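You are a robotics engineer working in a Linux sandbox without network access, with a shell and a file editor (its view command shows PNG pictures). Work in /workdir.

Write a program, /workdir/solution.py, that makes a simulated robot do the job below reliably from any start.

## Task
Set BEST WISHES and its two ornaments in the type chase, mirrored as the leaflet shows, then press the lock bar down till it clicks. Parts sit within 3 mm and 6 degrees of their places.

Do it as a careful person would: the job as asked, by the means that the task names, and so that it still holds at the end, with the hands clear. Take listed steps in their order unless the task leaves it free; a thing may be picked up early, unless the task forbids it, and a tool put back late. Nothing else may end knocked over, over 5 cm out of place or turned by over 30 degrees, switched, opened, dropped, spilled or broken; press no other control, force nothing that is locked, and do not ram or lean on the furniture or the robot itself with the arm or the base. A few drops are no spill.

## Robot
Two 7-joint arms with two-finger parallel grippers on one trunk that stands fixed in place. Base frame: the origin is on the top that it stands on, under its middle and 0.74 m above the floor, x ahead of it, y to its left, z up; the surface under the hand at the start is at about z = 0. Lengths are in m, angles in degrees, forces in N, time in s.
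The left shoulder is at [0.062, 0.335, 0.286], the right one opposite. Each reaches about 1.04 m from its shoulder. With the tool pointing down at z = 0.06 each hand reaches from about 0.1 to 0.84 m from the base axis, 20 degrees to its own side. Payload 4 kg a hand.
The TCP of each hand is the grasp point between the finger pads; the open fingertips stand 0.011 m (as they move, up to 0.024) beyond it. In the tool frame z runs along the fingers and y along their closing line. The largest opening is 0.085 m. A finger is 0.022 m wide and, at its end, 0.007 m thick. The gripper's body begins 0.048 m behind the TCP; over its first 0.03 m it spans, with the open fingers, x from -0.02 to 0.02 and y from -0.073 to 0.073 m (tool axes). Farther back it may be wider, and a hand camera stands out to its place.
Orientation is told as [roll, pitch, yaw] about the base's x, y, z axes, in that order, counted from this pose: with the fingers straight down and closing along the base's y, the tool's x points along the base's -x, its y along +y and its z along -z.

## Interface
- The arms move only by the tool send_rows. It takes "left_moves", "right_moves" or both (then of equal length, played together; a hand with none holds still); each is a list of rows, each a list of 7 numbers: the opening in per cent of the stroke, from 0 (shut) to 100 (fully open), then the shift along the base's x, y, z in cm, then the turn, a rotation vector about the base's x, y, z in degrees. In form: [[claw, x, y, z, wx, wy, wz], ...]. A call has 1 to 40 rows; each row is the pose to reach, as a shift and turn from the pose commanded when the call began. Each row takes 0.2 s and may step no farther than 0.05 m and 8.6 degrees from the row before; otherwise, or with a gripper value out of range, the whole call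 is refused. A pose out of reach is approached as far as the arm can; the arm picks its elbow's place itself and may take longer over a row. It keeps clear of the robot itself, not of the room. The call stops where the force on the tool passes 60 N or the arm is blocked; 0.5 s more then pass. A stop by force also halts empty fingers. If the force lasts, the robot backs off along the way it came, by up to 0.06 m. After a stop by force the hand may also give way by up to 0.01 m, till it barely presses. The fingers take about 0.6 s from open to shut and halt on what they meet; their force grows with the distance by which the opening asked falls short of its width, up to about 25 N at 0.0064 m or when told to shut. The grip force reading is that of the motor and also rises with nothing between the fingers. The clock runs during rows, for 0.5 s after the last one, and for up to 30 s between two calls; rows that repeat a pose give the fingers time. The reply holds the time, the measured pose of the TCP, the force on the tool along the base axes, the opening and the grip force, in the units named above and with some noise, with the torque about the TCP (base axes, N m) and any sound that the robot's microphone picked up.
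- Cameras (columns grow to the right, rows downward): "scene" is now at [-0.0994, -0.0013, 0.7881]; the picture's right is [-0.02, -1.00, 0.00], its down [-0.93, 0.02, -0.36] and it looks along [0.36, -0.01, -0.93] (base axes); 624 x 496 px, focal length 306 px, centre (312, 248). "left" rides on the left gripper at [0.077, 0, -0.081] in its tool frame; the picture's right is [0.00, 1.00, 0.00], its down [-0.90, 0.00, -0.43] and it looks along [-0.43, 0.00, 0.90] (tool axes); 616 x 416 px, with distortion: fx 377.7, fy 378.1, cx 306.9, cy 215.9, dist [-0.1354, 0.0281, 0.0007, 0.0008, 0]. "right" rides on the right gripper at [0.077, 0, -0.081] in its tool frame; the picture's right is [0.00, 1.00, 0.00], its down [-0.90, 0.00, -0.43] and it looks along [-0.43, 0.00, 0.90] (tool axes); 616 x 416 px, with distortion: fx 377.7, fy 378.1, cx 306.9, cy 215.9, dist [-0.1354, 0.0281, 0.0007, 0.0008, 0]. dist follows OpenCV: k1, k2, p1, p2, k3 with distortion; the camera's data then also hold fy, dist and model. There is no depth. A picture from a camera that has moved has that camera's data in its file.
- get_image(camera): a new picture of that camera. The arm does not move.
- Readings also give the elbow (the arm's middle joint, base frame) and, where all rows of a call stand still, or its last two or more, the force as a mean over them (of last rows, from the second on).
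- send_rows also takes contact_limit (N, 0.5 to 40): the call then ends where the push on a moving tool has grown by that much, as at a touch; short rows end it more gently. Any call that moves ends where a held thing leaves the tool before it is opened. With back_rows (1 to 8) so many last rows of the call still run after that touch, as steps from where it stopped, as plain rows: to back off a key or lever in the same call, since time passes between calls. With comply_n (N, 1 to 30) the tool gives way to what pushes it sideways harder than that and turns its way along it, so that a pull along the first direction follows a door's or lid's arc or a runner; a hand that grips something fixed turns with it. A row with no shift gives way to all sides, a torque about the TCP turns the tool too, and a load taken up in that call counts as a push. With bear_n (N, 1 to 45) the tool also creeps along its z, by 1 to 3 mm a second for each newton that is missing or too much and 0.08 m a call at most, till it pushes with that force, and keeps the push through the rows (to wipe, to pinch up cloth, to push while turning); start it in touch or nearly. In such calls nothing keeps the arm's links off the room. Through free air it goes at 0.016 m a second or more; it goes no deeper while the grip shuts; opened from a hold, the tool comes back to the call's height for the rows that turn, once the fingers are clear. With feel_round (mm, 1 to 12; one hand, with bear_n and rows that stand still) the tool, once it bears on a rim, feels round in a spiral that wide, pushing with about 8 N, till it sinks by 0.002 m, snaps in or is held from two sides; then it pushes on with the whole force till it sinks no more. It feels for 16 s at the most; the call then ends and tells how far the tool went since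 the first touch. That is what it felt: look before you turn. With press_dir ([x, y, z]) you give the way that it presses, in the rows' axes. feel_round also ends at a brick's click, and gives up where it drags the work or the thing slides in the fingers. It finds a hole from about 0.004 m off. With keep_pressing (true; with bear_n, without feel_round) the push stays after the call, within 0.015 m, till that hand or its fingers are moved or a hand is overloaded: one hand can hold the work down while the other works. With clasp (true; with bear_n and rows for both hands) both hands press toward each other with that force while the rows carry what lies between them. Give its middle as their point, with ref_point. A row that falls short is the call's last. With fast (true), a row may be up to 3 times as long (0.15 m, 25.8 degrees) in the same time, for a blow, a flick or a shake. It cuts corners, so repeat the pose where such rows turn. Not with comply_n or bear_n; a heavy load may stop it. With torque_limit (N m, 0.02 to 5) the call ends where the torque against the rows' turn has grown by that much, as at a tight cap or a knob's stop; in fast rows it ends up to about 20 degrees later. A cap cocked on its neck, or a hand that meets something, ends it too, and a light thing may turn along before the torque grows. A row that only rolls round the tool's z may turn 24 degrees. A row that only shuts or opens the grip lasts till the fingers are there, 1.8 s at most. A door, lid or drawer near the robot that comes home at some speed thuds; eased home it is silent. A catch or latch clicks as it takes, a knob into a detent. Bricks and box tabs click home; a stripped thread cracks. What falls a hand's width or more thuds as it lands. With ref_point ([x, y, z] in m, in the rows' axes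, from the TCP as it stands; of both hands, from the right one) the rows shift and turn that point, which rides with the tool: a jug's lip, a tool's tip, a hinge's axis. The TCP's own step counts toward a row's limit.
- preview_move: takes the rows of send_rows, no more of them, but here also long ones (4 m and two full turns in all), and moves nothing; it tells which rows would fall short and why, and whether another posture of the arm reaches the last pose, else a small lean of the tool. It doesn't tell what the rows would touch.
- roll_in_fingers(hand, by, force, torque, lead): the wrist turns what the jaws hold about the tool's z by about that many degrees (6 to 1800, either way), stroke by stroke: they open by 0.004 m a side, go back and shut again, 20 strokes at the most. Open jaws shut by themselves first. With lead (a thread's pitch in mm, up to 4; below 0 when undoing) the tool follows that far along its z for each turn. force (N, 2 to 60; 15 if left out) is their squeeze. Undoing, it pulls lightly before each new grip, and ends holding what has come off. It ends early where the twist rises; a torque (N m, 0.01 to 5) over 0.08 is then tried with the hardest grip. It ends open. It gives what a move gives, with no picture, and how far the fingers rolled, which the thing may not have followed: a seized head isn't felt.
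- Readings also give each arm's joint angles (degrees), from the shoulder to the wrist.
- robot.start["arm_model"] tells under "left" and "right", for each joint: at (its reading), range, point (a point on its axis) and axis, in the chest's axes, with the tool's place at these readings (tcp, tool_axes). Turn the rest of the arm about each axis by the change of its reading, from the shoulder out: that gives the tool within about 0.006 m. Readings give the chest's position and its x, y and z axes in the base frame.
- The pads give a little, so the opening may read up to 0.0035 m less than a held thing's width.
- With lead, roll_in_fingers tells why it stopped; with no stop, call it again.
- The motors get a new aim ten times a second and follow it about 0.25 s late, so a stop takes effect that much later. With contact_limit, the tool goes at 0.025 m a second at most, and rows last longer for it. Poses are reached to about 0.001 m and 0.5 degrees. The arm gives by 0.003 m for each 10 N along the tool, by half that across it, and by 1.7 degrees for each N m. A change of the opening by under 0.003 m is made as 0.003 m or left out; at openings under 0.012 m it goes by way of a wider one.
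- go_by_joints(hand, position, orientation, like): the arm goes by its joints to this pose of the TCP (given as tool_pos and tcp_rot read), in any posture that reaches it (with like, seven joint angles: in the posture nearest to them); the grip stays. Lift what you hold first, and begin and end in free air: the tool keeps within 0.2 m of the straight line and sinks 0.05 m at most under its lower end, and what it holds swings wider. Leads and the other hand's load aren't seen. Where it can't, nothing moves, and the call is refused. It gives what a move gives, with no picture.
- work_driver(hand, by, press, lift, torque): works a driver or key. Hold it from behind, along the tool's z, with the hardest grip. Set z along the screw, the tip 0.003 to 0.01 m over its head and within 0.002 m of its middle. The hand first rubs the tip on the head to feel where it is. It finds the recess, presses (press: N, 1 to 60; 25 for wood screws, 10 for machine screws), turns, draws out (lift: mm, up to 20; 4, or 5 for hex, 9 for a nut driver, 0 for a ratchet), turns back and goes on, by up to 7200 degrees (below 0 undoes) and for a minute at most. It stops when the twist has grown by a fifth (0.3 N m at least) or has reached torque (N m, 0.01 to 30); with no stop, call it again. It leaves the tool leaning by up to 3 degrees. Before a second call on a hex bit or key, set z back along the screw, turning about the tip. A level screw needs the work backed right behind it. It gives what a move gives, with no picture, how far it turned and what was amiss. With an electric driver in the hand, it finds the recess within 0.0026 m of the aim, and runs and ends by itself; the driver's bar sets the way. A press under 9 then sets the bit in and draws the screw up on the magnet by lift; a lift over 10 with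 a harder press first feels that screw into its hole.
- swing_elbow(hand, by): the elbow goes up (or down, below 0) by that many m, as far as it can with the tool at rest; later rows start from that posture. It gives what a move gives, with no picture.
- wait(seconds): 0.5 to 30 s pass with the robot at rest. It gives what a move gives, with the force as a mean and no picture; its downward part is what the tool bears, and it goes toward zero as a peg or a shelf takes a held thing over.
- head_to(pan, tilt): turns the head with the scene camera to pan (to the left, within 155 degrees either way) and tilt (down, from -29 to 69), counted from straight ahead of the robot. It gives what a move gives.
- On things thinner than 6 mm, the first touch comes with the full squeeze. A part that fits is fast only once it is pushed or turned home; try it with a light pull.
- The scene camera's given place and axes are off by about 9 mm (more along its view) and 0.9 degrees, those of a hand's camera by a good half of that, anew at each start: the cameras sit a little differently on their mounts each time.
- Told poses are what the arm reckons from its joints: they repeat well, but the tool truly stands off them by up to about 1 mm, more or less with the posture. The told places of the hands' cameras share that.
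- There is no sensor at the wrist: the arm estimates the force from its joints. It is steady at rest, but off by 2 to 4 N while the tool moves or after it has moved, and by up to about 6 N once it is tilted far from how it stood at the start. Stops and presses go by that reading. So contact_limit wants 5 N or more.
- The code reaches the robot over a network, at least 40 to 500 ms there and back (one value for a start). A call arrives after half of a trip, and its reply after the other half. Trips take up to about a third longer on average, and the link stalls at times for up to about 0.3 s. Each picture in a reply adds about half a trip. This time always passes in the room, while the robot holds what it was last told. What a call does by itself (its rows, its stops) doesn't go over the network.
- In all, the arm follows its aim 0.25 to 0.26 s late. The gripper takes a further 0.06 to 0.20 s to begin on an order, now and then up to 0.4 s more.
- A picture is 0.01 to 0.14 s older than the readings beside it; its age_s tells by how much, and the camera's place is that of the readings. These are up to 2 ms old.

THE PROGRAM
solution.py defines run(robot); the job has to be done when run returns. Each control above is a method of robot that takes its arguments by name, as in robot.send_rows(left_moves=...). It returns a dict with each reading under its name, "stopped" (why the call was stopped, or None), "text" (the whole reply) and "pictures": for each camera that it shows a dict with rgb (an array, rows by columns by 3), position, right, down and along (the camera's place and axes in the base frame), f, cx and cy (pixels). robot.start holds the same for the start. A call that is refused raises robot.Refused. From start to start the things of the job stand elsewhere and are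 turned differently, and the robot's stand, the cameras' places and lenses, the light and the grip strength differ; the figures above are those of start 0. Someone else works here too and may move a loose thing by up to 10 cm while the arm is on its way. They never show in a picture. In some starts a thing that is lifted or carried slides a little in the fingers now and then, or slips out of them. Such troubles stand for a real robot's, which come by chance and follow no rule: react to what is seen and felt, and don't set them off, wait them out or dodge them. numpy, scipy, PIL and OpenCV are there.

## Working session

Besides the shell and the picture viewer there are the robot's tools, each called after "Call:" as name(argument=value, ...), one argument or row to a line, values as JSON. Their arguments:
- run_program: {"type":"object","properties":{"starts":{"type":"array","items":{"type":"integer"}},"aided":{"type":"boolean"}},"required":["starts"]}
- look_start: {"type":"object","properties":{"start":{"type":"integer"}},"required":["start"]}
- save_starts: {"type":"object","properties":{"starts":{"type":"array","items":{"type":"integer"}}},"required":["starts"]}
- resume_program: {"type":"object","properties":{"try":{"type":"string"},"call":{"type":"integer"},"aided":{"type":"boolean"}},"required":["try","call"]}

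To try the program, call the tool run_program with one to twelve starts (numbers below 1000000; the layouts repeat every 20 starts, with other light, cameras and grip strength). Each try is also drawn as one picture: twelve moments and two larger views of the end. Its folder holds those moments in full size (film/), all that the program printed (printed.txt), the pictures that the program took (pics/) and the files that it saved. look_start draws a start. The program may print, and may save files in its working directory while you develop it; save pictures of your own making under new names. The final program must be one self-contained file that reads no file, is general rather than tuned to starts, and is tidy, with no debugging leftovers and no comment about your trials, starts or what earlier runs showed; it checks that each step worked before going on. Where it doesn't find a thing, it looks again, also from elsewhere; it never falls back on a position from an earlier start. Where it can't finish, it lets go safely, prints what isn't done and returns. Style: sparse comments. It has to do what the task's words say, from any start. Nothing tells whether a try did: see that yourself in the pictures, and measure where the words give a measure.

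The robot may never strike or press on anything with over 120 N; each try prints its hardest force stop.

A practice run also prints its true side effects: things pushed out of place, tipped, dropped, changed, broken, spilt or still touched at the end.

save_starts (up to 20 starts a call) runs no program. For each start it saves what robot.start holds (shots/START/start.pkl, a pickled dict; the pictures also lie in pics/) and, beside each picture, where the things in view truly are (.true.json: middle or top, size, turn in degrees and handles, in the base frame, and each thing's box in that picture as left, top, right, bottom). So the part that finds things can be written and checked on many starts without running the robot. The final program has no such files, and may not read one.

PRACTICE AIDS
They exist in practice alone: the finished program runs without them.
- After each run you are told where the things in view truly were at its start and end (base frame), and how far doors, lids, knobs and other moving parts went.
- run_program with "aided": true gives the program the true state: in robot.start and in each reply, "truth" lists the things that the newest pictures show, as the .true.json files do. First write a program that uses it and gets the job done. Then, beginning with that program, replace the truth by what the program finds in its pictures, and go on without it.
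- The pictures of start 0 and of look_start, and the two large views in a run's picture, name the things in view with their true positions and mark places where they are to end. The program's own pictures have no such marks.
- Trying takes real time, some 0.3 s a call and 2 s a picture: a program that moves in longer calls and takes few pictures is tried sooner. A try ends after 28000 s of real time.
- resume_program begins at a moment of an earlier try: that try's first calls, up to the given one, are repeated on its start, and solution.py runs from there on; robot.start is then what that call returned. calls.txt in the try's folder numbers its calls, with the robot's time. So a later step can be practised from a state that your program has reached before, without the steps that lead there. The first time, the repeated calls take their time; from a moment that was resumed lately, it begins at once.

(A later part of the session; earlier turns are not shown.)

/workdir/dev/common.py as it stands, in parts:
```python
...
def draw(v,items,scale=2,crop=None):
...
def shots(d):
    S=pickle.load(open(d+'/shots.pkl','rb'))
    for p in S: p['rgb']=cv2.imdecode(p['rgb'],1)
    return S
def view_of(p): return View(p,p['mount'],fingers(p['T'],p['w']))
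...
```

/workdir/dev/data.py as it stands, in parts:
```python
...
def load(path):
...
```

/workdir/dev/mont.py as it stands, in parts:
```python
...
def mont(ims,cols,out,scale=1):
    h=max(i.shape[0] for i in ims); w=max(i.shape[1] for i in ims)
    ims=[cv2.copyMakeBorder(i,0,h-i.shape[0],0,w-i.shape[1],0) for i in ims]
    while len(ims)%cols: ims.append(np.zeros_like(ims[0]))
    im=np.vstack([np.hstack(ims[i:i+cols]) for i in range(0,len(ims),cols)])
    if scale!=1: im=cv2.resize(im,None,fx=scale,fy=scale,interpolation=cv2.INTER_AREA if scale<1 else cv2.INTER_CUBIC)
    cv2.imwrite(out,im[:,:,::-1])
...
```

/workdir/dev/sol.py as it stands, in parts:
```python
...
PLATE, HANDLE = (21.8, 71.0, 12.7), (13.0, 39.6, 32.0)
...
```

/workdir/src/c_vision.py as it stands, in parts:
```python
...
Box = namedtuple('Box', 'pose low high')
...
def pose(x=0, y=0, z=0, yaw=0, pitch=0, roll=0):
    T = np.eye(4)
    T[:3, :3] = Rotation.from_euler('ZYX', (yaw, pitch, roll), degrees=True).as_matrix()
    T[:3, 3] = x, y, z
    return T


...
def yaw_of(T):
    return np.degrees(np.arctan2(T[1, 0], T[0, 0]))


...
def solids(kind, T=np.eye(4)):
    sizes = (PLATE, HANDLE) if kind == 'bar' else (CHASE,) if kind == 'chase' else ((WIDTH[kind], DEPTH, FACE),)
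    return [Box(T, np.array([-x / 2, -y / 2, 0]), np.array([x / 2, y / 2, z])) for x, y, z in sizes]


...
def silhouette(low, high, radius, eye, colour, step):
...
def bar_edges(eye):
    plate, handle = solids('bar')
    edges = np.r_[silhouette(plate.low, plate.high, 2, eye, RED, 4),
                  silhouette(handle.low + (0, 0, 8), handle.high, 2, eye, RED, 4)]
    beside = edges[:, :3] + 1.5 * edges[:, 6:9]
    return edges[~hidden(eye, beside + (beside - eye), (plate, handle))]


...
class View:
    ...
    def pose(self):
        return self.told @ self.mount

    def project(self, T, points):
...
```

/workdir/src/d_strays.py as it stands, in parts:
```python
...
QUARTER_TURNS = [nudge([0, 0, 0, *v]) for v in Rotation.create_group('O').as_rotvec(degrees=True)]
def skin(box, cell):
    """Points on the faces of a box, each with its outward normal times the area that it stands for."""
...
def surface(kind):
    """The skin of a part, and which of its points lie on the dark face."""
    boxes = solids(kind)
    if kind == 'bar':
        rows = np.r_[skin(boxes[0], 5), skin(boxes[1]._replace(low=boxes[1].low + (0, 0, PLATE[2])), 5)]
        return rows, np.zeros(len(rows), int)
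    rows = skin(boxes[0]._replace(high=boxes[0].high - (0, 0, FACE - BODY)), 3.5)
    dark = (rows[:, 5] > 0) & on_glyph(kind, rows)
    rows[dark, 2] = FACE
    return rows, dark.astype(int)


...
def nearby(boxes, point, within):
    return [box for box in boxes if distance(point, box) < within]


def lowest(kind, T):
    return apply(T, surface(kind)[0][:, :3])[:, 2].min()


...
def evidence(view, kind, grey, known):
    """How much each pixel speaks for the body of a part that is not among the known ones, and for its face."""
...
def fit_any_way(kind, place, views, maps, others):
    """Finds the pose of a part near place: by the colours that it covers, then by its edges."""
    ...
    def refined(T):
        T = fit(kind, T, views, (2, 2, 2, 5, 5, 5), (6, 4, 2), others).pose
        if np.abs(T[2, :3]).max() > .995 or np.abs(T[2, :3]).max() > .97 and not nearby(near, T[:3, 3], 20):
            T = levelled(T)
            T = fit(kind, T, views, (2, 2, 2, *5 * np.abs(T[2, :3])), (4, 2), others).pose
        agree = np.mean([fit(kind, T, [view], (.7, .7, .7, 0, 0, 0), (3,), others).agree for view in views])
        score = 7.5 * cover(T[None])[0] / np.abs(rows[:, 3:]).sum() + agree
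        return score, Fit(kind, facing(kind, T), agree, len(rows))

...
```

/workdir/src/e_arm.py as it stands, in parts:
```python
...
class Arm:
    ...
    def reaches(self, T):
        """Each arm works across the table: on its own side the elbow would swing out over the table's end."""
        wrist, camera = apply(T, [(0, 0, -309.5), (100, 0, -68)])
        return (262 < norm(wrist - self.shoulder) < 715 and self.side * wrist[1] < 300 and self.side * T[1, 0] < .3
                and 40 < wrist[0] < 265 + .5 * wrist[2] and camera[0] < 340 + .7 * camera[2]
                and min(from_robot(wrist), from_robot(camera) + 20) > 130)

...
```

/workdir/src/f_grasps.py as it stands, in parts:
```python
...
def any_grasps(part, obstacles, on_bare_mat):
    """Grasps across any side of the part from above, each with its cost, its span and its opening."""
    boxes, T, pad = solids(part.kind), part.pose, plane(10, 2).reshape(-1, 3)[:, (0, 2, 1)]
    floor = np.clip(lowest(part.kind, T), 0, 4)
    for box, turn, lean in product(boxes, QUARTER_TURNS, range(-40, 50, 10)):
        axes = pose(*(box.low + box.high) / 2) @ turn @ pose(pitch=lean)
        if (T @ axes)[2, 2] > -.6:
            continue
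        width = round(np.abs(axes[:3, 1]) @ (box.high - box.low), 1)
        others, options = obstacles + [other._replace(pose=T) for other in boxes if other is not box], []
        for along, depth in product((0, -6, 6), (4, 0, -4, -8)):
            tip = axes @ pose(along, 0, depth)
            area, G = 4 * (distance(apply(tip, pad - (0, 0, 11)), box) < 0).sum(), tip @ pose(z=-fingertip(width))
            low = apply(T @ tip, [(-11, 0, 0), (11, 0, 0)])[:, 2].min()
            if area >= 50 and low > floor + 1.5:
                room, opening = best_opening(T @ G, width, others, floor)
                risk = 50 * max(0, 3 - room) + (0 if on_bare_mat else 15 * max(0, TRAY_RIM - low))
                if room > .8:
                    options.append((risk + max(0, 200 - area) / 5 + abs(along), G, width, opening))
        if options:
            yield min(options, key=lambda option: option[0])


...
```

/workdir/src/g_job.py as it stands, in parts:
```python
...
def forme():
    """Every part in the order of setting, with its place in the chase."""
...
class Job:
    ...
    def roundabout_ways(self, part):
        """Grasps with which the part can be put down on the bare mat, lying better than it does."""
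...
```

```bash
cd /workdir; python - <<'E'
def sub(f,a,b):
    s=open(f).read(); assert s.count(a)==1,(f,a,s.count(a)); open(f,'w').write(s.replace(a,b))
V,D,A,G,J=['src/'+n for n in('c_vision.py','d_strays.py','e_arm.py','f_grasps.py','g_job.py')]
sub(D,'''        if np.abs(T[2, :3]).max() > .995 or np.abs(T[2, :3]).max() > .97 and not nearby(near, T[:3, 3], 20):
''','''        may_lean = kind == 'bar' or nearby(near, T[:3, 3], 20)
        if np.abs(T[2, :3]).max() > (.995 if may_lean else .97):
''')
E
dev/build.sh; cat > dev/t20.py <<'E'
from common import *
def ps(T): return '(%.1f %.1f %.1f|%.1f t%.1f)' % (*T[:3, 3], yaw_of(T), np.degrees(np.arccos(np.clip(T[2, 2], -1, 1))))
d='/workdir/runs/014_start24'; S=shots(d); C=pickle.load(open(d+'/cases.pkl','rb')); ims=[]
st=pickle.load(open('/workdir/shots/4/start.pkl','rb'))
class R: start=st
J=Job(R); J.chase=pose(255,99,0,-86); J.done=forme()[:12]; J.arm=J.arms[1]
J.homes=[np.array(p) for p in ((319,-174),(249,-177),(289,-324),(255,253),(325,253),(255,361))]
for c in C[-2:]:
    V=[view_of(p) for p in S[c['first']:c['first']+c['n']]]; oth=[Box(*b) for b in c['others']]
    M=[evidence(v,'bar',S[c['first']]['grey'],oth[:-6]) for v in V]
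    sc,f=fit_any_way('bar',c['place'],V,M,oth); print(sc,f.agree,ps(f.pose),(f.pose@pose(z=16))[:3,3],'lowest',lowest('bar',f.pose))
    ims+=[draw(v,[('bar',f.pose,[])],2,(*v.project(f.pose,np.array([[0,0,14.]]))[0],85)) for v in V]
    for cost,G,w,o in any_grasps(f,[],True): print('  grasp %.0f'%cost,ps(f.pose@G),w,o,[a.reaches(f.pose@G) for a in J.arms])
    for w in J.roundabout_ways(f)[:18:3]: print('  way',w.arm.name,w.span,ps(f.pose@w.grasp),ps(w.rest),ps(w.rest@inv(w.grasp)))
mont(ims,4,'o.png')
E
cd dev; python t20.py
```

```text
1.5973383113277495 0.9215686274509804 (257.7 -87.1 13.8|89.5 t102.9) [ 257.47 -102.68   10.24] lowest 0.3630760272970388
  grasp 10 (257.7 -90.8 25.7|-90.8 t142.9) 71.0 82.0 [np.False_, np.True_]
  grasp 10 (257.7 -88.5 25.0|-90.8 t132.9) 71.0 82.0 [np.False_, np.True_]
  grasp 35 (257.8 -82.6 30.5|89.2 t132.9) 71.0 82.0 [np.True_, np.False_]
  grasp 10 (257.7 -90.8 25.7|89.2 t142.9) 71.0 82.0 [np.True_, np.False_]
  grasp 0 (257.7 -87.8 23.2|89.2 t152.9) 71.0 79.0 [np.True_, np.False_]
  grasp 1 (257.7 -89.7 24.0|89.2 t162.9) 71.0 82.0 [np.True_, np.False_]
  grasp 2 (257.7 -91.8 24.4|89.1 t172.9) 71.0 82.0 [np.True_, np.False_]
  grasp 2 (257.6 -93.9 24.5|89.1 t177.1) 71.0 82.0 [np.True_, np.False_]
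  grasp 1 (257.6 -96.0 24.2|89.1 t167.1) 71.0 82.0 [np.False_, np.False_]
  grasp 2 (257.6 -98.0 23.6|89.1 t157.1) 71.0 82.0 [np.False_, np.False_]
  grasp 9 (257.5 -99.9 22.6|89.1 t147.1) 71.0 79.0 [np.False_, np.False_]
  grasp 10 (257.6 -97.1 25.4|89.0 t137.1) 71.0 82.0 [np.False_, np.False_]
  grasp 10 (257.5 -99.3 24.5|89.0 t127.1) 71.0 82.0 [np.False_, np.False_]
  grasp 10 (257.6 -97.1 25.4|-91.0 t137.1) 71.0 82.0 [np.False_, np.True_]
  grasp 9 (257.5 -99.9 22.6|-90.9 t147.1) 71.0 79.0 [np.False_, np.True_]
  grasp 2 (257.6 -98.0 23.6|-90.9 t157.1) 71.0 82.0 [np.False_, np.True_]
  grasp 1 (257.6 -96.0 24.2|-90.9 t167.1) 71.0 82.0 [np.False_, np.True_]
  grasp 2 (257.6 -93.9 24.5|-90.9 t177.1) 71.0 82.0 [np.False_, np.True_]
  grasp 2 (257.7 -91.8 24.4|-90.9 t172.9) 71.0 82.0 [np.False_, np.True_]
  grasp 1 (257.7 -89.7 24.0|-90.8 t162.9) 71.0 82.0 [np.False_, np.True_]
  grasp 0 (257.7 -87.8 23.2|-90.8 t152.9) 71.0 79.0 [np.False_, np.True_]
  way left 71.0 (257.6 -96.0 24.2|-90.9 t167.1) (230.0 -64.8 23.0|-90.0 t180.0) (230.0 -58.5 10.9|0.0 t90.0)
  way left 71.0 (257.6 -96.0 24.2|-90.9 t167.1) (231.1 -65.0 23.0|-105.0 t180.0) (232.7 -58.9 10.9|-15.0 t90.0)
  way left 71.0 (257.6 -96.0 24.2|-90.9 t167.1) (180.0 -64.8 23.0|-90.0 t180.0) (180.0 -58.5 10.9|0.0 t90.0)
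  way left 71.0 (257.7 -91.8 24.4|-90.9 t172.9) (230.0 -60.7 22.3|-90.0 t160.0) (230.0 -58.5 10.9|0.9 t90.0)
  way left 71.0 (257.6 -93.9 24.5|-90.9 t177.1) (180.0 -62.7 22.8|-90.0 t170.0) (180.0 -58.5 10.9|-24.3 t90.0)
  way left 71.0 (257.6 -98.0 23.6|-90.9 t157.1) (229.5 -67.0 22.8|-75.0 t170.0) (227.3 -58.9 10.9|39.9 t90.0)
1.7379717746819385 0.891078431372549 (229.2 -62.8 13.6|90.1 t102.6) [229.24 -78.42  10.14] lowest 0.26463102758524215
  grasp 10 (229.2 -66.4 25.5|-89.8 t142.6) 71.0 82.0 [np.False_, np.True_]
  grasp 10 (229.2 -64.1 24.9|-89.8 t132.6) 71.0 82.0 [np.False_, np.False_]
  grasp 41 (229.2 -58.3 30.3|90.2 t132.6) 71.0 82.0 [np.True_, np.False_]
  grasp 10 (229.2 -66.4 25.5|90.2 t142.6) 71.0 82.0 [np.True_, np.False_]
  grasp 0 (229.2 -63.4 23.0|90.2 t152.6) 71.0 79.0 [np.True_, np.False_]
  grasp 1 (229.2 -65.4 23.8|90.2 t162.6) 71.0 82.0 [np.True_, np.False_]
  grasp 2 (229.2 -67.4 24.3|90.2 t172.6) 71.0 82.0 [np.True_, np.False_]
  grasp 2 (229.2 -69.5 24.3|90.2 t177.4) 71.0 82.0 [np.True_, np.False_]
  grasp 1 (229.2 -71.6 24.1|90.2 t167.4) 71.0 82.0 [np.False_, np.False_]
  grasp 2 (229.2 -73.7 23.4|90.2 t157.4) 71.0 82.0 [np.False_, np.False_]
  grasp 7 (229.2 -75.5 22.4|90.2 t147.4) 71.0 79.0 [np.False_, np.False_]
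  grasp 10 (229.2 -72.8 25.2|90.2 t137.4) 71.0 82.0 [np.False_, np.False_]
  grasp 10 (229.2 -75.0 24.4|90.2 t127.4) 71.0 82.0 [np.False_, np.False_]
  grasp 10 (229.2 -72.8 25.2|-89.8 t137.4) 71.0 82.0 [np.False_, np.True_]
  grasp 7 (229.2 -75.5 22.4|-89.8 t147.4) 71.0 79.0 [np.False_, np.True_]
  grasp 2 (229.2 -73.7 23.4|-89.8 t157.4) 71.0 82.0 [np.False_, np.True_]
  grasp 1 (229.2 -71.6 24.1|-89.8 t167.4) 71.0 82.0 [np.False_, np.True_]
  grasp 2 (229.2 -69.5 24.3|-89.8 t177.4) 71.0 82.0 [np.False_, np.True_]
  grasp 2 (229.2 -67.4 24.3|-89.8 t172.6) 71.0 82.0 [np.False_, np.True_]
  grasp 1 (229.2 -65.4 23.8|-89.8 t162.6) 71.0 82.0 [np.False_, np.True_]
  grasp 0 (229.2 -63.4 23.0|-89.8 t152.6) 71.0 79.0 [np.False_, np.True_]
  way left 71.0 (229.2 -71.6 24.1|-89.8 t167.4) (230.0 -64.8 23.0|-90.0 t180.0) (230.0 -58.5 10.9|0.0 t90.0)
  way left 71.0 (229.2 -71.6 24.1|-89.8 t167.4) (231.1 -65.0 23.0|-105.0 t180.0) (232.7 -58.9 10.9|-15.0 t90.0)
  way left 71.0 (229.2 -71.6 24.1|-89.8 t167.4) (180.0 -64.8 23.0|-90.0 t180.0) (180.0 -58.5 10.9|0.0 t90.0)
  way left 71.0 (229.2 -67.4 24.3|-89.8 t172.6) (230.0 -60.7 22.3|-90.0 t160.0) (230.0 -58.5 10.9|0.9 t90.0)
  way left 71.0 (229.2 -69.5 24.3|-89.8 t177.4) (180.0 -62.7 22.8|-90.0 t170.0) (180.0 -58.5 10.9|-24.3 t90.0)
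  way left 71.0 (229.2 -73.7 23.4|-89.8 t157.4) (229.5 -67.0 22.8|-75.0 t170.0) (227.3 -58.9 10.9|39.9 t90.0)
```

View /workdir/dev/o.png

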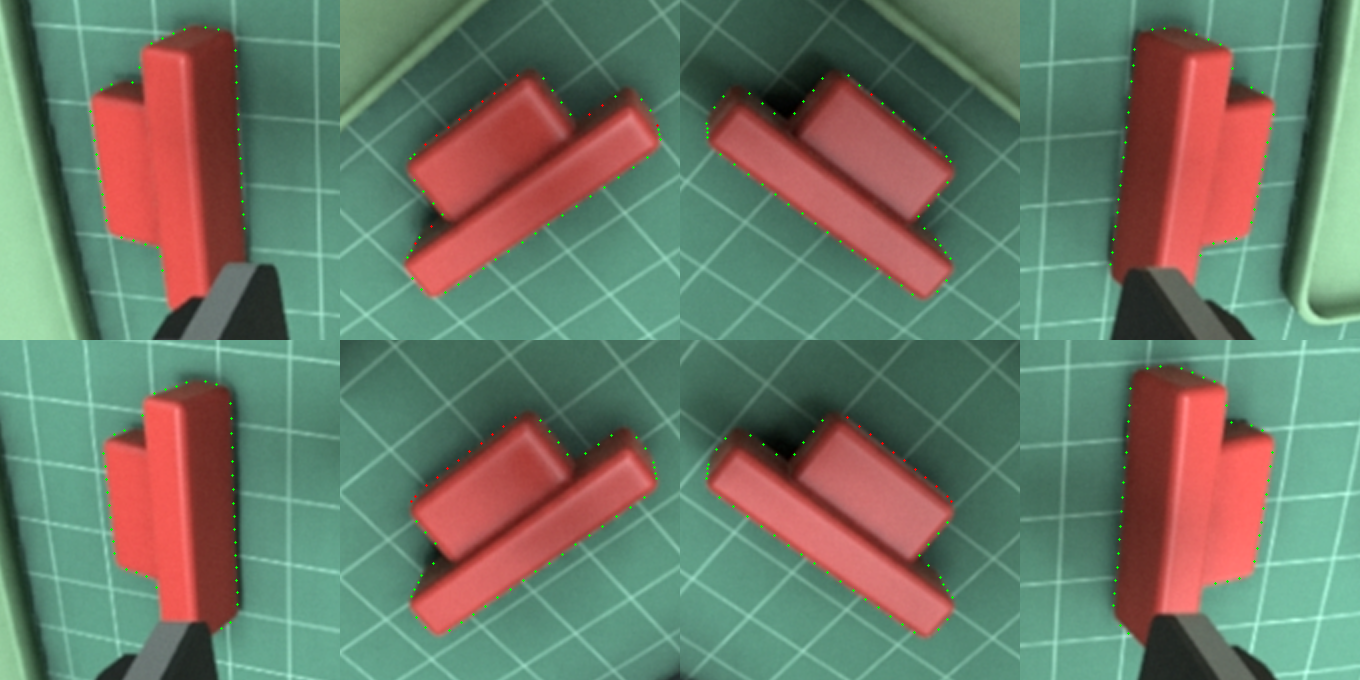

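```bash
cd /workdir; python - <<'E'
def sub(f,a,b):
    s=open(f).read(); assert s.count(a)==1,(f,a,s.count(a)); open(f,'w').write(s.replace(a,b))
V,D,A,G,J=['src/'+n for n in('c_vision.py','d_strays.py','e_arm.py','f_grasps.py','g_job.py')]
sub(V,'''    return [Box(T, np.array([-x / 2, -y / 2, 0]), np.array([x / 2, y / 2, z])) for x, y, z in sizes]
''','''    return [Box(T, np.array([-x / 2, -y / 2, foot]), np.array([x / 2, y / 2, z]))
            for (x, y, z), foot in zip(sizes, (0, PLATE[2]))]
''')
sub(V,'silhouette(handle.low + (0, 0, 8), handle.high','silhouette(handle.low - (0, 0, 4.7), handle.high')
sub(D,'''np.r_[skin(boxes[0], 5), skin(boxes[1]._replace(low=boxes[1].low + (0, 0, PLATE[2])), 5)]''','''np.concatenate([skin(box, 5) for box in boxes])''')
E
dev/build.sh; cd dev; python t20.py | grep -v " 71.0 [78]"
```

```text
1.5973383113277495 0.9215686274509804 (257.7 -87.1 13.8|89.5 t102.9) [ 257.47 -102.68   10.24] lowest 0.3630760272970388
  grasp 121 (257.4 -112.0 32.3|89.1 t172.9) 39.6 55.6 [np.True_, np.False_]
  grasp 38 (257.3 -116.0 31.4|89.1 t177.1) 39.6 47.6 [np.True_, np.False_]
  grasp 29 (257.2 -119.8 29.8|89.1 t167.1) 39.6 55.6 [np.False_, np.False_]
  grasp 78 (257.2 -123.3 27.6|89.1 t157.1) 39.6 44.6 [np.False_, np.False_]
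  grasp 59 (257.1 -130.3 25.0|89.0 t127.1) 39.6 44.6 [np.False_, np.False_]
  grasp 78 (257.2 -123.3 27.6|-90.9 t157.1) 39.6 44.6 [np.False_, np.True_]
  grasp 29 (257.2 -119.8 29.8|-90.9 t167.1) 39.6 55.6 [np.False_, np.True_]
  grasp 38 (257.3 -116.0 31.4|-90.9 t177.1) 39.6 55.6 [np.False_, np.True_]
  grasp 121 (257.4 -112.0 32.3|-90.9 t172.9) 39.6 55.6 [np.False_, np.True_]
  way left 71.0 (257.6 -96.0 24.2|-90.9 t167.1) (230.0 -64.8 23.0|-90.0 t180.0) (230.0 -58.5 10.9|0.0 t90.0)
  way left 71.0 (257.6 -96.0 24.2|-90.9 t167.1) (231.1 -65.0 23.0|-105.0 t180.0) (232.7 -58.9 10.9|-15.0 t90.0)
  way left 71.0 (257.6 -96.0 24.2|-90.9 t167.1) (180.0 -64.8 23.0|-90.0 t180.0) (180.0 -58.5 10.9|0.0 t90.0)
  way left 71.0 (257.7 -91.8 24.4|-90.9 t172.9) (230.0 -60.7 22.3|-90.0 t160.0) (230.0 -58.5 10.9|0.9 t90.0)
  way left 71.0 (257.6 -93.9 24.5|-90.9 t177.1) (180.0 -62.7 22.8|-90.0 t170.0) (180.0 -58.5 10.9|-24.3 t90.0)
  way left 71.0 (257.6 -98.0 23.6|-90.9 t157.1) (229.5 -67.0 22.8|-75.0 t170.0) (227.3 -58.9 10.9|39.9 t90.0)
1.7379717746819385 0.891078431372549 (229.2 -62.8 13.6|90.1 t102.6) [229.24 -78.42  10.14] lowest 0.26463102758524215
  grasp 121 (229.3 -87.6 32.2|90.2 t172.6) 39.6 55.6 [np.True_, np.False_]
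  grasp 38 (229.3 -91.6 31.3|90.2 t177.4) 39.6 55.6 [np.True_, np.False_]
  grasp 29 (229.3 -95.5 29.8|90.2 t167.4) 39.6 55.6 [np.False_, np.False_]
  grasp 71 (229.3 -98.9 27.6|90.2 t157.4) 39.6 44.6 [np.False_, np.False_]
  grasp 53 (229.3 -106.0 25.1|90.2 t127.4) 39.6 47.6 [np.False_, np.False_]
  grasp 71 (229.3 -98.9 27.6|-89.8 t157.4) 39.6 44.6 [np.False_, np.True_]
  grasp 29 (229.3 -95.5 29.8|-89.8 t167.4) 39.6 55.6 [np.False_, np.True_]
  grasp 38 (229.3 -91.6 31.3|-89.8 t177.4) 39.6 50.6 [np.False_, np.True_]
  grasp 121 (229.3 -87.6 32.2|-89.8 t172.6) 39.6 55.6 [np.False_, np.True_]
  way left 71.0 (229.2 -71.6 24.1|-89.8 t167.4) (230.0 -64.8 23.0|-90.0 t180.0) (230.0 -58.5 10.9|0.0 t90.0)
  way left 71.0 (229.2 -71.6 24.1|-89.8 t167.4) (231.1 -65.0 23.0|-105.0 t180.0) (232.7 -58.9 10.9|-15.0 t90.0)
  way left 71.0 (229.2 -71.6 24.1|-89.8 t167.4) (180.0 -64.8 23.0|-90.0 t180.0) (180.0 -58.5 10.9|0.0 t90.0)
  way left 71.0 (229.2 -67.4 24.3|-89.8 t172.6) (230.0 -60.7 22.3|-90.0 t160.0) (230.0 -58.5 10.9|0.9 t90.0)
  way left 71.0 (229.2 -69.5 24.3|-89.8 t177.4) (180.0 -62.7 22.8|-90.0 t170.0) (180.0 -58.5 10.9|-24.3 t90.0)
  way left 71.0 (229.2 -73.7 23.4|-89.8 t157.4) (229.5 -67.0 22.8|-75.0 t170.0) (227.3 -58.9 10.9|39.9 t90.0)
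```

```bash
cd /workdir; python - <<'E'
def sub(f,a,b):
    s=open(f).read(); assert s.count(a)==1,(f,a,s.count(a)); open(f,'w').write(s.replace(a,b))
V,D,A,G,J=['src/'+n for n in('c_vision.py','d_strays.py','e_arm.py','f_grasps.py','g_job.py')]
sub(G,'''    for box, turn, lean in product(boxes, QUARTER_TURNS, range(-40, 50, 10)):
''','''    for box, turn, lean, along in product(boxes, QUARTER_TURNS, range(-40, 50, 10), (0, -6, 6)):
''')
sub(G,'for along, depth in product((0, -6, 6), (4, 0, -4, -8)):','for depth in (4, 0, -4, -8):')
E
dev/build.sh; cd dev; sed -i 's/    for cost,G,w,o in any_grasps.*/    t0=time.time(); J.roundabout_ways(f); print("time",time.time()-t0)/' t20.py; python t20.py; cat t12.py
```

```text
1.5973383113277495 0.9215686274509804 (257.7 -87.1 13.8|89.5 t102.9) [ 257.47 -102.68   10.24] lowest 0.3630760272970388
time 3.5320467948913574
  way left 71.0 (257.5 -104.2 24.2|-91.0 t137.1) (180.0 -267.2 21.9|-90.0 t140.0) (180.0 -275.4 3.6|-90.0 t20.0)
  way left 71.0 (257.5 -104.2 24.2|-91.0 t137.1) (177.0 -267.6 21.9|-75.0 t140.0) (179.1 -275.5 3.6|-75.0 t20.0)
  way left 71.0 (257.4 -107.1 22.7|-90.9 t147.1) (180.0 -269.1 24.5|-90.0 t130.0) (180.0 -275.4 3.6|-90.0 t20.0)
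  way left 71.0 (257.4 -111.4 23.0|-91.0 t137.1) (233.2 -57.1 25.6|-105.0 t130.0) (230.5 -67.2 1.8|-105.0 t10.0)
  way left 71.0 (257.4 -107.1 22.7|-90.9 t147.1) (280.0 -59.1 24.5|-90.0 t130.0) (280.0 -65.4 3.6|-90.0 t20.0)
  way left 71.0 (257.4 -111.4 23.0|-91.0 t137.1) (230.0 -251.7 25.6|-90.0 t130.0) (230.0 -262.2 1.8|-90.0 t10.0)
1.7379717746819385 0.891078431372549 (229.2 -62.8 13.6|90.1 t102.6) [229.24 -78.42  10.14] lowest 0.26463102758524215
time 3.8686611652374268
  way left 71.0 (229.2 -79.9 24.1|-89.8 t137.4) (180.0 -267.2 21.9|-90.0 t140.0) (180.0 -275.4 3.6|-90.0 t20.0)
  way left 71.0 (229.2 -79.9 24.1|-89.8 t137.4) (177.0 -267.6 21.9|-75.0 t140.0) (179.1 -275.5 3.6|-75.0 t20.0)
  way left 71.0 (229.2 -82.7 22.6|-89.8 t147.4) (180.0 -269.1 24.5|-90.0 t130.0) (180.0 -275.4 3.6|-90.0 t20.0)
  way left 71.0 (229.3 -87.0 23.0|-89.8 t137.4) (233.2 -57.1 25.6|-105.0 t130.0) (230.5 -67.2 1.8|-105.0 t10.0)
  way left 71.0 (229.3 -87.0 23.0|-89.8 t137.4) (183.2 -267.1 25.6|-105.0 t130.0) (180.5 -277.2 1.8|-105.0 t10.0)
  way left 71.0 (229.2 -82.7 22.6|-89.8 t147.4) (282.6 -59.4 24.5|-105.0 t130.0) (280.9 -65.5 3.6|-105.0 t20.0)
import sys,glob; sys.path.insert(0,'dev')
from common import *
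def tilt(T): return np.degrees(np.arccos(np.clip(T[2,2],-1,1)))
class R: start=pickle.load(open('shots/0/start.pkl','rb'))
def desc(w,T):
    h=T@w.grasp; f=lambda h:'yaw %.0f lean %.0f'%(np.degrees(np.arctan2(h[0,0],-w.arm.side*h[1,0])),np.degrees(np.arccos(-h[2,2]))*np.sign(h[2,0]+1e-6))
    if w.rest is None: return 'direct %s op %.0f'%(w.arm.name[0],w.opening)
    X=w.rest@inv(w.grasp)
    return '%s[%s sp%.0f op%.0f -> %s at %.0f,%.0f tilt %.0f]'%(w.arm.name[0],f(h),w.span,w.opening,f(w.rest),*X[:2,3],tilt(X))
for s in eval(sys.argv[1]):
    C=pickle.load(open(f'dev/cases{s}.pkl','rb'))
    st=pickle.load(open(f'shots/{s}/start.pkl','rb'))
    for c in C:
        cen=np.array(c['truth']['centre'])*1e3; kind=c['kind']
        if any(norm(cen[:2]-T[:2,3])<5 for k,T in c['known']) or (s,kind)==(10,'S'): continue
        j=Job(R); j.arm=j.arms[0]; j.chase=c['chase']; j.loose=[Fit(k,T,1,99) for k,T in c['known']]
        y0=c['chase'][1,3]-140; y0=round(y0/50)*50
        j.homes=[np.array([x,y+y0]) for x in (205,275) for y in (-125,-180,-230,303,357,411)]
        V=[view_of(c['shots'][k]) for k in (1,2,3,4)]; M=[evidence(v,kind,c['grey'],j.known()) for v in V]
        sc,part=fit_any_way(kind,np.r_[cen[:2],15],V,M,j.obstacles()); out=[]; t0=time.time()
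        head='%d %s %.2f/%.2f tilt %.0f/%d'%(s,kind,sc,part.agree,tilt(part.pose),c['truth']['tilt'])
        place=[p for k,p in forme() if k==kind][-1]
        for n in range(5):
            W=j.straight_ways(part,place) or j.roundabout_ways(part)
            if not W: out.append('NONE'); break
            w=W[0]; out.append(desc(w,part.pose)); j.arm=w.arm
            if w.rest is None: break
            X=levelled(w.rest@inv(w.grasp)); X=lifted(X,-lowest(kind,X)); part=Fit(kind,facing(kind,X),1,99)
        print(head,*out,'%.0fs'%(time.time()-t0))
```

```bash
cd /workdir; python - <<'E'
import pickle,numpy as np
for s in range(20):
    d=pickle.load(open(f'shots/{s}/start.pkl','rb'))
    print(s,d['left_tool_pos'],d['left_tcp_rot'],np.round(d['left_joint angles']),d['right_tool_pos'],np.round(d['right_joint angles']),d['head pan, tilt'])
E
head -2 runs/014_start23/log.txt runs/014_start24/log.txt| cut -c1-150; sed -n 1,4p runs/014_start23/calls.txt; grep -m2 -E "^   [0-9]+ " runs/014_start23/log.txt | cut -c1-120; grep -m2 -E "^   [0-9]+ " runs/011_start3/log.txt | cut -c1-120
```

```text
0 [0.4559, 0.0595, 0.2444] [0.0, 0.0, 0.0] [ 20.  28. -22.  84.  11.  70. 136.] [0.4371, -0.4023, 0.3505] [  35.   14.   60.   89.  -12.   84. -155.] [-1.3, 68.8]
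1 [0.5431, 0.0044, 0.3041] [0.0, 0.0, -0.1] [ 27.  41. -17.  49.  11.  91. 140.] [0.4065, -0.4533, 0.3322] [  23.   10.   52.   94.   -8.   80. -150.] [-1.2, 60.4]
2 [0.54, -0.0567, 0.3185] [0.0, 0.0, -0.1] [ 40.  47.   4.  33.  -3. 100. 142.] [0.4266, -0.5287, 0.318] [  -1.   16.   37.   88.  -10.   79. -141.] [5.9, 59.1]
3 [0.3747, -0.0323, 0.2636] [0.0, 0.0, 0.0] [ 37.  27. -18.  82.   8.  73. 124.] [0.3831, -0.4434, 0.3465] [  52.   18.   94.   96.  -18.   85. -136.] [-0.7, 67.4]
4 [0.5434, -0.0258, 0.3373] [-0.1, -0.1, 0.0] [ 34.  44.  -9.  36.   6. 100. 141.] [0.4284, -0.4712, 0.3426] [  25.   16.   61.   88.  -14.   84. -143.] [13.3, 62.6]
5 [0.452, 0.0843, 0.2577] [0.0, 0.0, 0.0] [ 14.  26. -28.  86.  12.  72. 137.] [0.4071, -0.3605, 0.2752] [  60.   27.   93.  106.  -28.   77. -139.] [-0.3, 58.6]
6 [0.5433, -0.004, 0.2844] [0.0, 0.0, 0.0] [ 28.  42. -16.  51.  11.  88. 140.] [0.4791, -0.4265, 0.2693] [  23.   23.   52.   92.  -19.   73. -148.] [-1.2, 64.9]
7 [0.3758, 0.0193, 0.2769] [0.0, 0.0, 0.0] [ 39.  20.  -8.  88.   3.  72. 133.] [0.5496, -0.4058, 0.2415] [  28.   41.   68.   83.  -38.   82. -139.] [7.5, 66.1]
8 [0.4509, 0.089, 0.2431] [0.0, 0.0, -0.1] [ 13.  26. -28.  88.  13.  69. 137.] [0.4841, -0.4137, 0.3201] [  33.   27.   70.   85.  -25.   85. -144.] [7.7, 68.8]
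9 [0.5392, 0.0712, 0.2882] [0.0, -0.1, -0.1] [ 16.  36. -24.  63.  14.  84. 143.] [0.4242, -0.3398, 0.3095] [119. -41.  78.  98.  40.  91. 136.] [22.0, 63.6]
10 [0.5386, 0.0731, 0.2847] [0.0, 0.0, 0.1] [ 17.  35. -21.  64.  12.  83. 143.] [0.3726, -0.2693, 0.33] [119. -32.  73. 102.  30.  88. 130.] [-3.8, 68.8]
11 [0.5434, 0.0113, 0.3137] [0.0, 0.0, 0.0] [ 26.  40. -19.  49.  12.  93. 140.] [0.4824, -0.5095, 0.3409] [   7.   24.   48.   76.  -18.   87. -140.] [11.5, 68.1]
12 [0.5392, 0.0651, 0.315] [0.0, 0.0, -0.1] [ 18.  36. -23.  58.  13.  89. 143.] [0.4396, -0.3184, 0.2752] [-50.  42. -92.  98.  42.  86. 134.] [-3.3, 68.8]
13 [0.3752, -0.0284, 0.2731] [0.0, 0.0, 0.0] [ 36.  26. -19.  81.   9.  75. 124.] [0.4495, -0.6033, 0.2896] [ -18.   25.   27.   80.  -11.   78. -135.] [5.9, 64.2]
14 [0.5437, 0.0087, 0.3393] [0.0, 0.0, 0.0] [ 31.  40.  -7.  43.   5.  97. 144.] [0.4395, -0.4428, 0.2558] [  14.   17.   40.  100.  -12.   67. -151.] [11.1, 60.3]
15 [0.3762, 0.0058, 0.2418] [0.0, 0.0, 0.0] [ 43.  23.  -4.  90.   2.  67. 133.] [0.5105, -0.369, 0.2674] [  34.   30.   62.   89.  -27.   78. -149.] [3.9, 67.2]
16 [0.376, -0.0183, 0.2656] [0.0, 0.0, 0.0] [ 43.  24.  -7.  84.   3.  72. 130.] [0.4624, -0.4533, 0.3147] [  25.   22.   61.   88.  -20.   81. -143.] [-1.9, 64.7]
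17 [0.539, 0.0695, 0.3079] [0.0, 0.0, 0.0] [ 16.  36. -26.  60.  14.  88. 142.] [0.4205, -0.4106, 0.2685] [  46.   27.   85.  103.  -28.   76. -134.] [15.0, 65.0]
18 [0.3762, 0.0142, 0.2727] [0.0, -0.1, -0.1] [ 46.  20.   1.  88.  -0.  72. 136.] [0.4428, -0.4662, 0.3014] [  17.   18.   50.   92.  -14.   76. -146.] [-2.0, 64.8]
19 [0.5431, -0.0216, 0.336] [0.0, 0.0, 0.0] [ 33.  44.  -9.  37.   6. 100. 142.] [0.4416, -0.445, 0.2714] [  27.   21.   61.   98.  -19.   73. -142.] [3.4, 61.1]
==> runs/014_start23/log.txt <==
TRUECHASE 233.0 84.0 -62.0
   2  (329.7 -44.4 360.2|180.0 t0.0) n7 e [-0.3  0.5  0.2] F [-1.  -2.5 -1.1] w85.3 

==> runs/014_start24/log.txt <==
TRUECHASE 255.0 99.0 -86.0
   2  (329.6 21.4 360.5|180.0 t0.1) n7 e [-0.4  0.4  0.5] F [1.2 1.1 0.8] w85.2 
1 2.0 s send_rows
2 5.6 s go_by_joints
3 7.4 s send_rows
4 19.7 s go_by_joints
   2  (329.7 -44.4 360.2|180.0 t0.0) n7 e [-0.3  0.5  0.2] F [-1.  -2.5 -1.1] w85.3 
   7  (329.7 -535.1 360.1|180.0 t0.0) n6 e [-0.3  0.3  0.1] F [-0.9 -0.3 -0.5] w85.3 
   1  (329.4 -32.0 360.1|179.9 t0.1) n4 e [-0.6  0.3  0.1] F [ 0.8 -0.3  0.1] w85.2 
   6  (330.2 -442.9 360.5|179.9 t0.1) n3 e [0.2 0.5 0.5] F [-0.9 -1.5  0.1] w85.2 
```

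```bash
cd /workdir; for d in runs/00[89]_start* runs/01[0-4]_start*; do [ -f $d/log.txt ] && awk -v d=$d '/^PICK/{p=$0; n=0; drop=0} /^DROP/{drop=1} /pic .* pick/{n++} /fit pick/{f=$0} /align|put_down/{n=-99} /^SEEK/{if(n>0 && !drop){print d, p, "|", f; show=4}} /TRUTH|^SURVEY/{if(show>0){print "      ", $0; show--}}' $d/log.txt; done | cut -c1-190 | head -40
```

```text
runs/010_start14 PICK heart(247.7 114.9 4.1|-89.1 t0.0) |    fit pick<h<set_part heart (243.3 107.6 4.2|-104.6 t0.0) agree 0.30/27
       SURVEY T(204.0 358.7 4.4|-89.6 t0.0)0.98 I(203.9 304.5 3.0|-89.2 t0.0)0.95 S(273.9 358.7 4.9|-90.2 t0.0)0.99 S(273.7 412.8 3.9|-89.9 t0.0)0.97 B(203.6 412.6 3.2|-89.9 t0.0)0.96 E(273.
       SURVEY T(204.0 358.7 4.4|-89.6 t0.0)0.98 I(203.9 304.5 3.0|-89.2 t0.0)0.95 S(273.9 358.7 4.9|-90.2 t0.0)0.99 S(273.7 412.8 3.9|-89.9 t0.0)0.97 B(203.6 412.6 3.2|-89.9 t0.0)0.96 E(273.
       SURVEY T(204.0 358.7 4.4|-89.6 t0.0)0.98 I(203.9 304.5 3.0|-89.2 t0.0)0.95 S(273.9 358.7 4.9|-90.2 t0.0)0.99 S(273.7 412.8 3.9|-89.9 t0.0)0.97 B(203.6 412.6 3.2|-89.9 t0.0)0.96 E(273.
       SURVEY T(204.0 358.7 4.4|-89.6 t0.0)0.98 I(203.9 304.5 3.0|-89.2 t0.0)0.95 S(273.9 358.7 4.9|-90.2 t0.0)0.99 S(273.7 412.8 3.9|-89.9 t0.0)0.97 B(203.6 412.6 3.2|-89.9 t0.0)0.96 E(273.
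runs/010_start14 PICK heart(247.8 115.1 3.6|-89.5 t0.0) |    fit pick<h<set_part heart (244.0 107.2 4.1|-105.5 t0.0) agree 0.33/27
       SURVEY T(204.0 358.7 4.4|-89.6 t0.0)0.98 I(203.9 304.5 3.0|-89.2 t0.0)0.95 S(273.9 358.7 4.9|-90.2 t0.0)0.99 S(273.7 412.8 3.9|-89.9 t0.0)0.97 B(203.6 412.6 3.2|-89.9 t0.0)0.96 E(273.
       SURVEY T(204.0 358.7 4.4|-89.6 t0.0)0.98 I(203.9 304.5 3.0|-89.2 t0.0)0.95 S(273.9 358.7 4.9|-90.2 t0.0)0.99 S(273.7 412.8 3.9|-89.9 t0.0)0.97 B(203.6 412.6 3.2|-89.9 t0.0)0.96 E(273.
       SURVEY T(204.0 358.7 4.4|-89.6 t0.0)0.98 I(203.9 304.5 3.0|-89.2 t0.0)0.95 S(273.9 358.7 4.9|-90.2 t0.0)0.99 S(273.7 412.8 3.9|-89.9 t0.0)0.97 B(203.6 412.6 3.2|-89.9 t0.0)0.96 E(273.
       SURVEY T(204.0 358.7 4.4|-89.6 t0.0)0.98 I(203.9 304.5 3.0|-89.2 t0.0)0.95 S(273.9 358.7 4.9|-90.2 t0.0)0.99 S(273.7 412.8 3.9|-89.9 t0.0)0.97 B(203.6 412.6 3.2|-89.9 t0.0)0.96 E(273.
runs/010_start14 PICK heart(247.2 115.1 4.4|-90.1 t0.0) |    fit pick<h<set_part heart (243.7 107.7 4.5|-106.3 t0.0) agree 0.33/27
       SURVEY T(204.0 358.7 4.4|-89.6 t0.0)0.98 I(203.9 304.5 3.0|-89.2 t0.0)0.95 S(273.9 358.7 4.9|-90.2 t0.0)0.99 S(273.7 412.8 3.9|-89.9 t0.0)0.97 B(203.6 412.6 3.2|-89.9 t0.0)0.96 E(273.
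       SURVEY T(204.0 358.7 4.4|-89.6 t0.0)0.98 I(203.9 304.5 3.0|-89.2 t0.0)0.95 S(273.9 358.7 4.9|-90.2 t0.0)0.99 S(273.7 412.8 3.9|-89.9 t0.0)0.97 B(203.6 412.6 3.2|-89.9 t0.0)0.96 E(273.
       SURVEY T(204.0 358.7 4.4|-89.6 t0.0)0.98 I(203.9 304.5 3.0|-89.2 t0.0)0.95 S(273.9 358.7 4.9|-90.2 t0.0)0.99 S(273.7 412.8 3.9|-89.9 t0.0)0.97 B(203.6 412.6 3.2|-89.9 t0.0)0.96 E(273.
       SURVEY T(204.0 358.7 4.4|-89.6 t0.0)0.98 I(203.9 304.5 3.0|-89.2 t0.0)0.95 S(273.9 358.7 4.9|-90.2 t0.0)0.99 S(273.7 412.8 3.9|-89.9 t0.0)0.97 B(203.6 412.6 3.2|-89.9 t0.0)0.96 E(273.
runs/010_start14 PICK heart(247.2 114.8 4.3|-88.7 t0.0) |    fit pick<h<set_part heart (243.2 107.9 4.6|-104.3 t0.0) agree 0.37/27
       SURVEY T(204.0 358.7 4.4|-89.6 t0.0)0.98 I(203.9 304.5 3.0|-89.2 t0.0)0.95 S(273.9 358.7 4.9|-90.2 t0.0)0.99 S(273.7 412.8 3.9|-89.9 t0.0)0.97 B(203.6 412.6 3.2|-89.9 t0.0)0.96 E(273.
       SURVEY T(204.0 358.7 4.4|-89.6 t0.0)0.98 I(203.9 304.5 3.0|-89.2 t0.0)0.95 S(273.9 358.7 4.9|-90.2 t0.0)0.99 S(273.7 412.8 3.9|-89.9 t0.0)0.97 B(203.6 412.6 3.2|-89.9 t0.0)0.96 E(273.
       SURVEY T(204.0 358.7 4.4|-89.6 t0.0)0.98 I(203.9 304.5 3.0|-89.2 t0.0)0.95 S(273.9 358.7 4.9|-90.2 t0.0)0.99 S(273.7 412.8 3.9|-89.9 t0.0)0.97 B(203.6 412.6 3.2|-89.9 t0.0)0.96 E(273.
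       SURVEY T(204.0 358.7 4.4|-89.6 t0.0)0.98 I(203.9 304.5 3.0|-89.2 t0.0)0.95 S(273.9 358.7 4.9|-90.2 t0.0)0.99 S(273.7 412.8 3.9|-89.9 t0.0)0.97 B(203.6 412.6 3.2|-89.9 t0.0)0.96 E(273.
runs/010_start14 PICK heart(247.6 114.8 3.8|-89.3 t0.0) |    fit pick<h<set_part heart (243.8 107.7 4.3|-105.2 t0.0) agree 0.33/27
       SURVEY T(204.0 358.7 4.4|-89.6 t0.0)0.98 I(203.9 304.5 3.0|-89.2 t0.0)0.95 S(273.9 358.7 4.9|-90.2 t0.0)0.99 S(273.7 412.8 3.9|-89.9 t0.0)0.97 B(203.6 412.6 3.2|-89.9 t0.0)0.96 E(273.
       SURVEY T(204.0 358.7 4.4|-89.6 t0.0)0.98 I(203.9 304.5 3.0|-89.2 t0.0)0.95 S(273.9 358.7 4.9|-90.2 t0.0)0.99 S(273.7 412.8 3.9|-89.9 t0.0)0.97 B(203.6 412.6 3.2|-89.9 t0.0)0.96 E(273.
       SURVEY T(204.0 358.7 4.4|-89.6 t0.0)0.98 I(203.9 304.5 3.0|-89.2 t0.0)0.95 S(273.9 358.7 4.9|-90.2 t0.0)0.99 S(273.7 412.8 3.9|-89.9 t0.0)0.97 B(203.6 412.6 3.2|-89.9 t0.0)0.96 E(273.
       SURVEY T(204.0 358.7 4.4|-89.6 t0.0)0.98 I(203.9 304.5 3.0|-89.2 t0.0)0.95 S(273.9 358.7 4.9|-90.2 t0.0)0.99 S(273.7 412.8 3.9|-89.9 t0.0)0.97 B(203.6 412.6 3.2|-89.9 t0.0)0.96 E(273.
runs/010_start14 PICK heart(247.6 115.0 4.1|-89.1 t0.0) |    fit pick<h<set_part heart (243.8 107.6 4.3|-104.9 t0.0) agree 0.30/27
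       SURVEY T(204.0 358.7 4.4|-89.6 t0.0)0.98 I(203.9 304.5 3.0|-89.2 t0.0)0.95 S(273.9 358.7 4.9|-90.2 t0.0)0.99 S(273.7 412.8 3.9|-89.9 t0.0)0.97 B(203.6 412.6 3.2|-89.9 t0.0)0.96 E(273.
       SURVEY T(204.0 358.7 4.4|-89.6 t0.0)0.98 I(203.9 304.5 3.0|-89.2 t0.0)0.95 S(273.9 358.7 4.9|-90.2 t0.0)0.99 S(273.7 412.8 3.9|-89.9 t0.0)0.97 B(203.6 412.6 3.2|-89.9 t0.0)0.96 E(273.
       SURVEY T(204.0 358.7 4.4|-89.6 t0.0)0.98 I(203.9 304.5 3.0|-89.2 t0.0)0.95 S(273.9 358.7 4.9|-90.2 t0.0)0.99 S(273.7 412.8 3.9|-89.9 t0.0)0.97 B(203.6 412.6 3.2|-89.9 t0.0)0.96 E(273.
       SURVEY T(204.0 358.7 4.4|-89.6 t0.0)0.98 I(203.9 304.5 3.0|-89.2 t0.0)0.95 S(273.9 358.7 4.9|-90.2 t0.0)0.99 S(273.7 412.8 3.9|-89.9 t0.0)0.97 B(203.6 412.6 3.2|-89.9 t0.0)0.96 E(273.
runs/010_start14 PICK heart(247.7 114.9 4.3|-89.5 t0.0) |    fit pick<h<set_part heart (243.8 108.1 4.7|-105.4 t0.0) agree 0.33/27
       SURVEY T(204.0 358.7 4.4|-89.6 t0.0)0.98 I(203.9 304.5 3.0|-89.2 t0.0)0.95 S(273.9 358.7 4.9|-90.2 t0.0)0.99 S(273.7 412.8 3.9|-89.9 t0.0)0.97 B(203.6 412.6 3.2|-89.9 t0.0)0.96 E(273.
       SURVEY T(204.0 358.7 4.4|-89.6 t0.0)0.98 I(203.9 304.5 3.0|-89.2 t0.0)0.95 S(273.9 358.7 4.9|-90.2 t0.0)0.99 S(273.7 412.8 3.9|-89.9 t0.0)0.97 B(203.6 412.6 3.2|-89.9 t0.0)0.96 E(273.
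       SURVEY T(204.0 358.7 4.4|-89.6 t0.0)0.98 I(203.9 304.5 3.0|-89.2 t0.0)0.95 S(273.9 358.7 4.9|-90.2 t0.0)0.99 S(273.7 412.8 3.9|-89.9 t0.0)0.97 B(203.6 412.6 3.2|-89.9 t0.0)0.96 E(273.
       SURVEY T(204.0 358.7 4.4|-89.6 t0.0)0.98 I(203.9 304.5 3.0|-89.2 t0.0)0.95 S(273.9 358.7 4.9|-90.2 t0.0)0.99 S(273.7 412.8 3.9|-89.9 t0.0)0.97 B(203.6 412.6 3.2|-89.9 t0.0)0.96 E(273.
runs/013_start10 PICK S(235.4 -149.5 1.8|-47.0 t0.0) |    fit pick<h<set_part S (235.4 -149.5 1.9|-47.0 t0.0) agree 0.00/64
       SURVEY S(263.0 -118.1 3.1|-47.3 t0.0)1.00
          TRUTH letter s block [247. 157.  55.] foot 43.0 yaw -101.0 tilt 0
          TRUTH letter s block [249. 155.  35.] foot 23.0 yaw -100.0 tilt 0
          TRUTH letter s block [251. 162.  22.] foot 10.0 yaw -101.0 tilt 0
```

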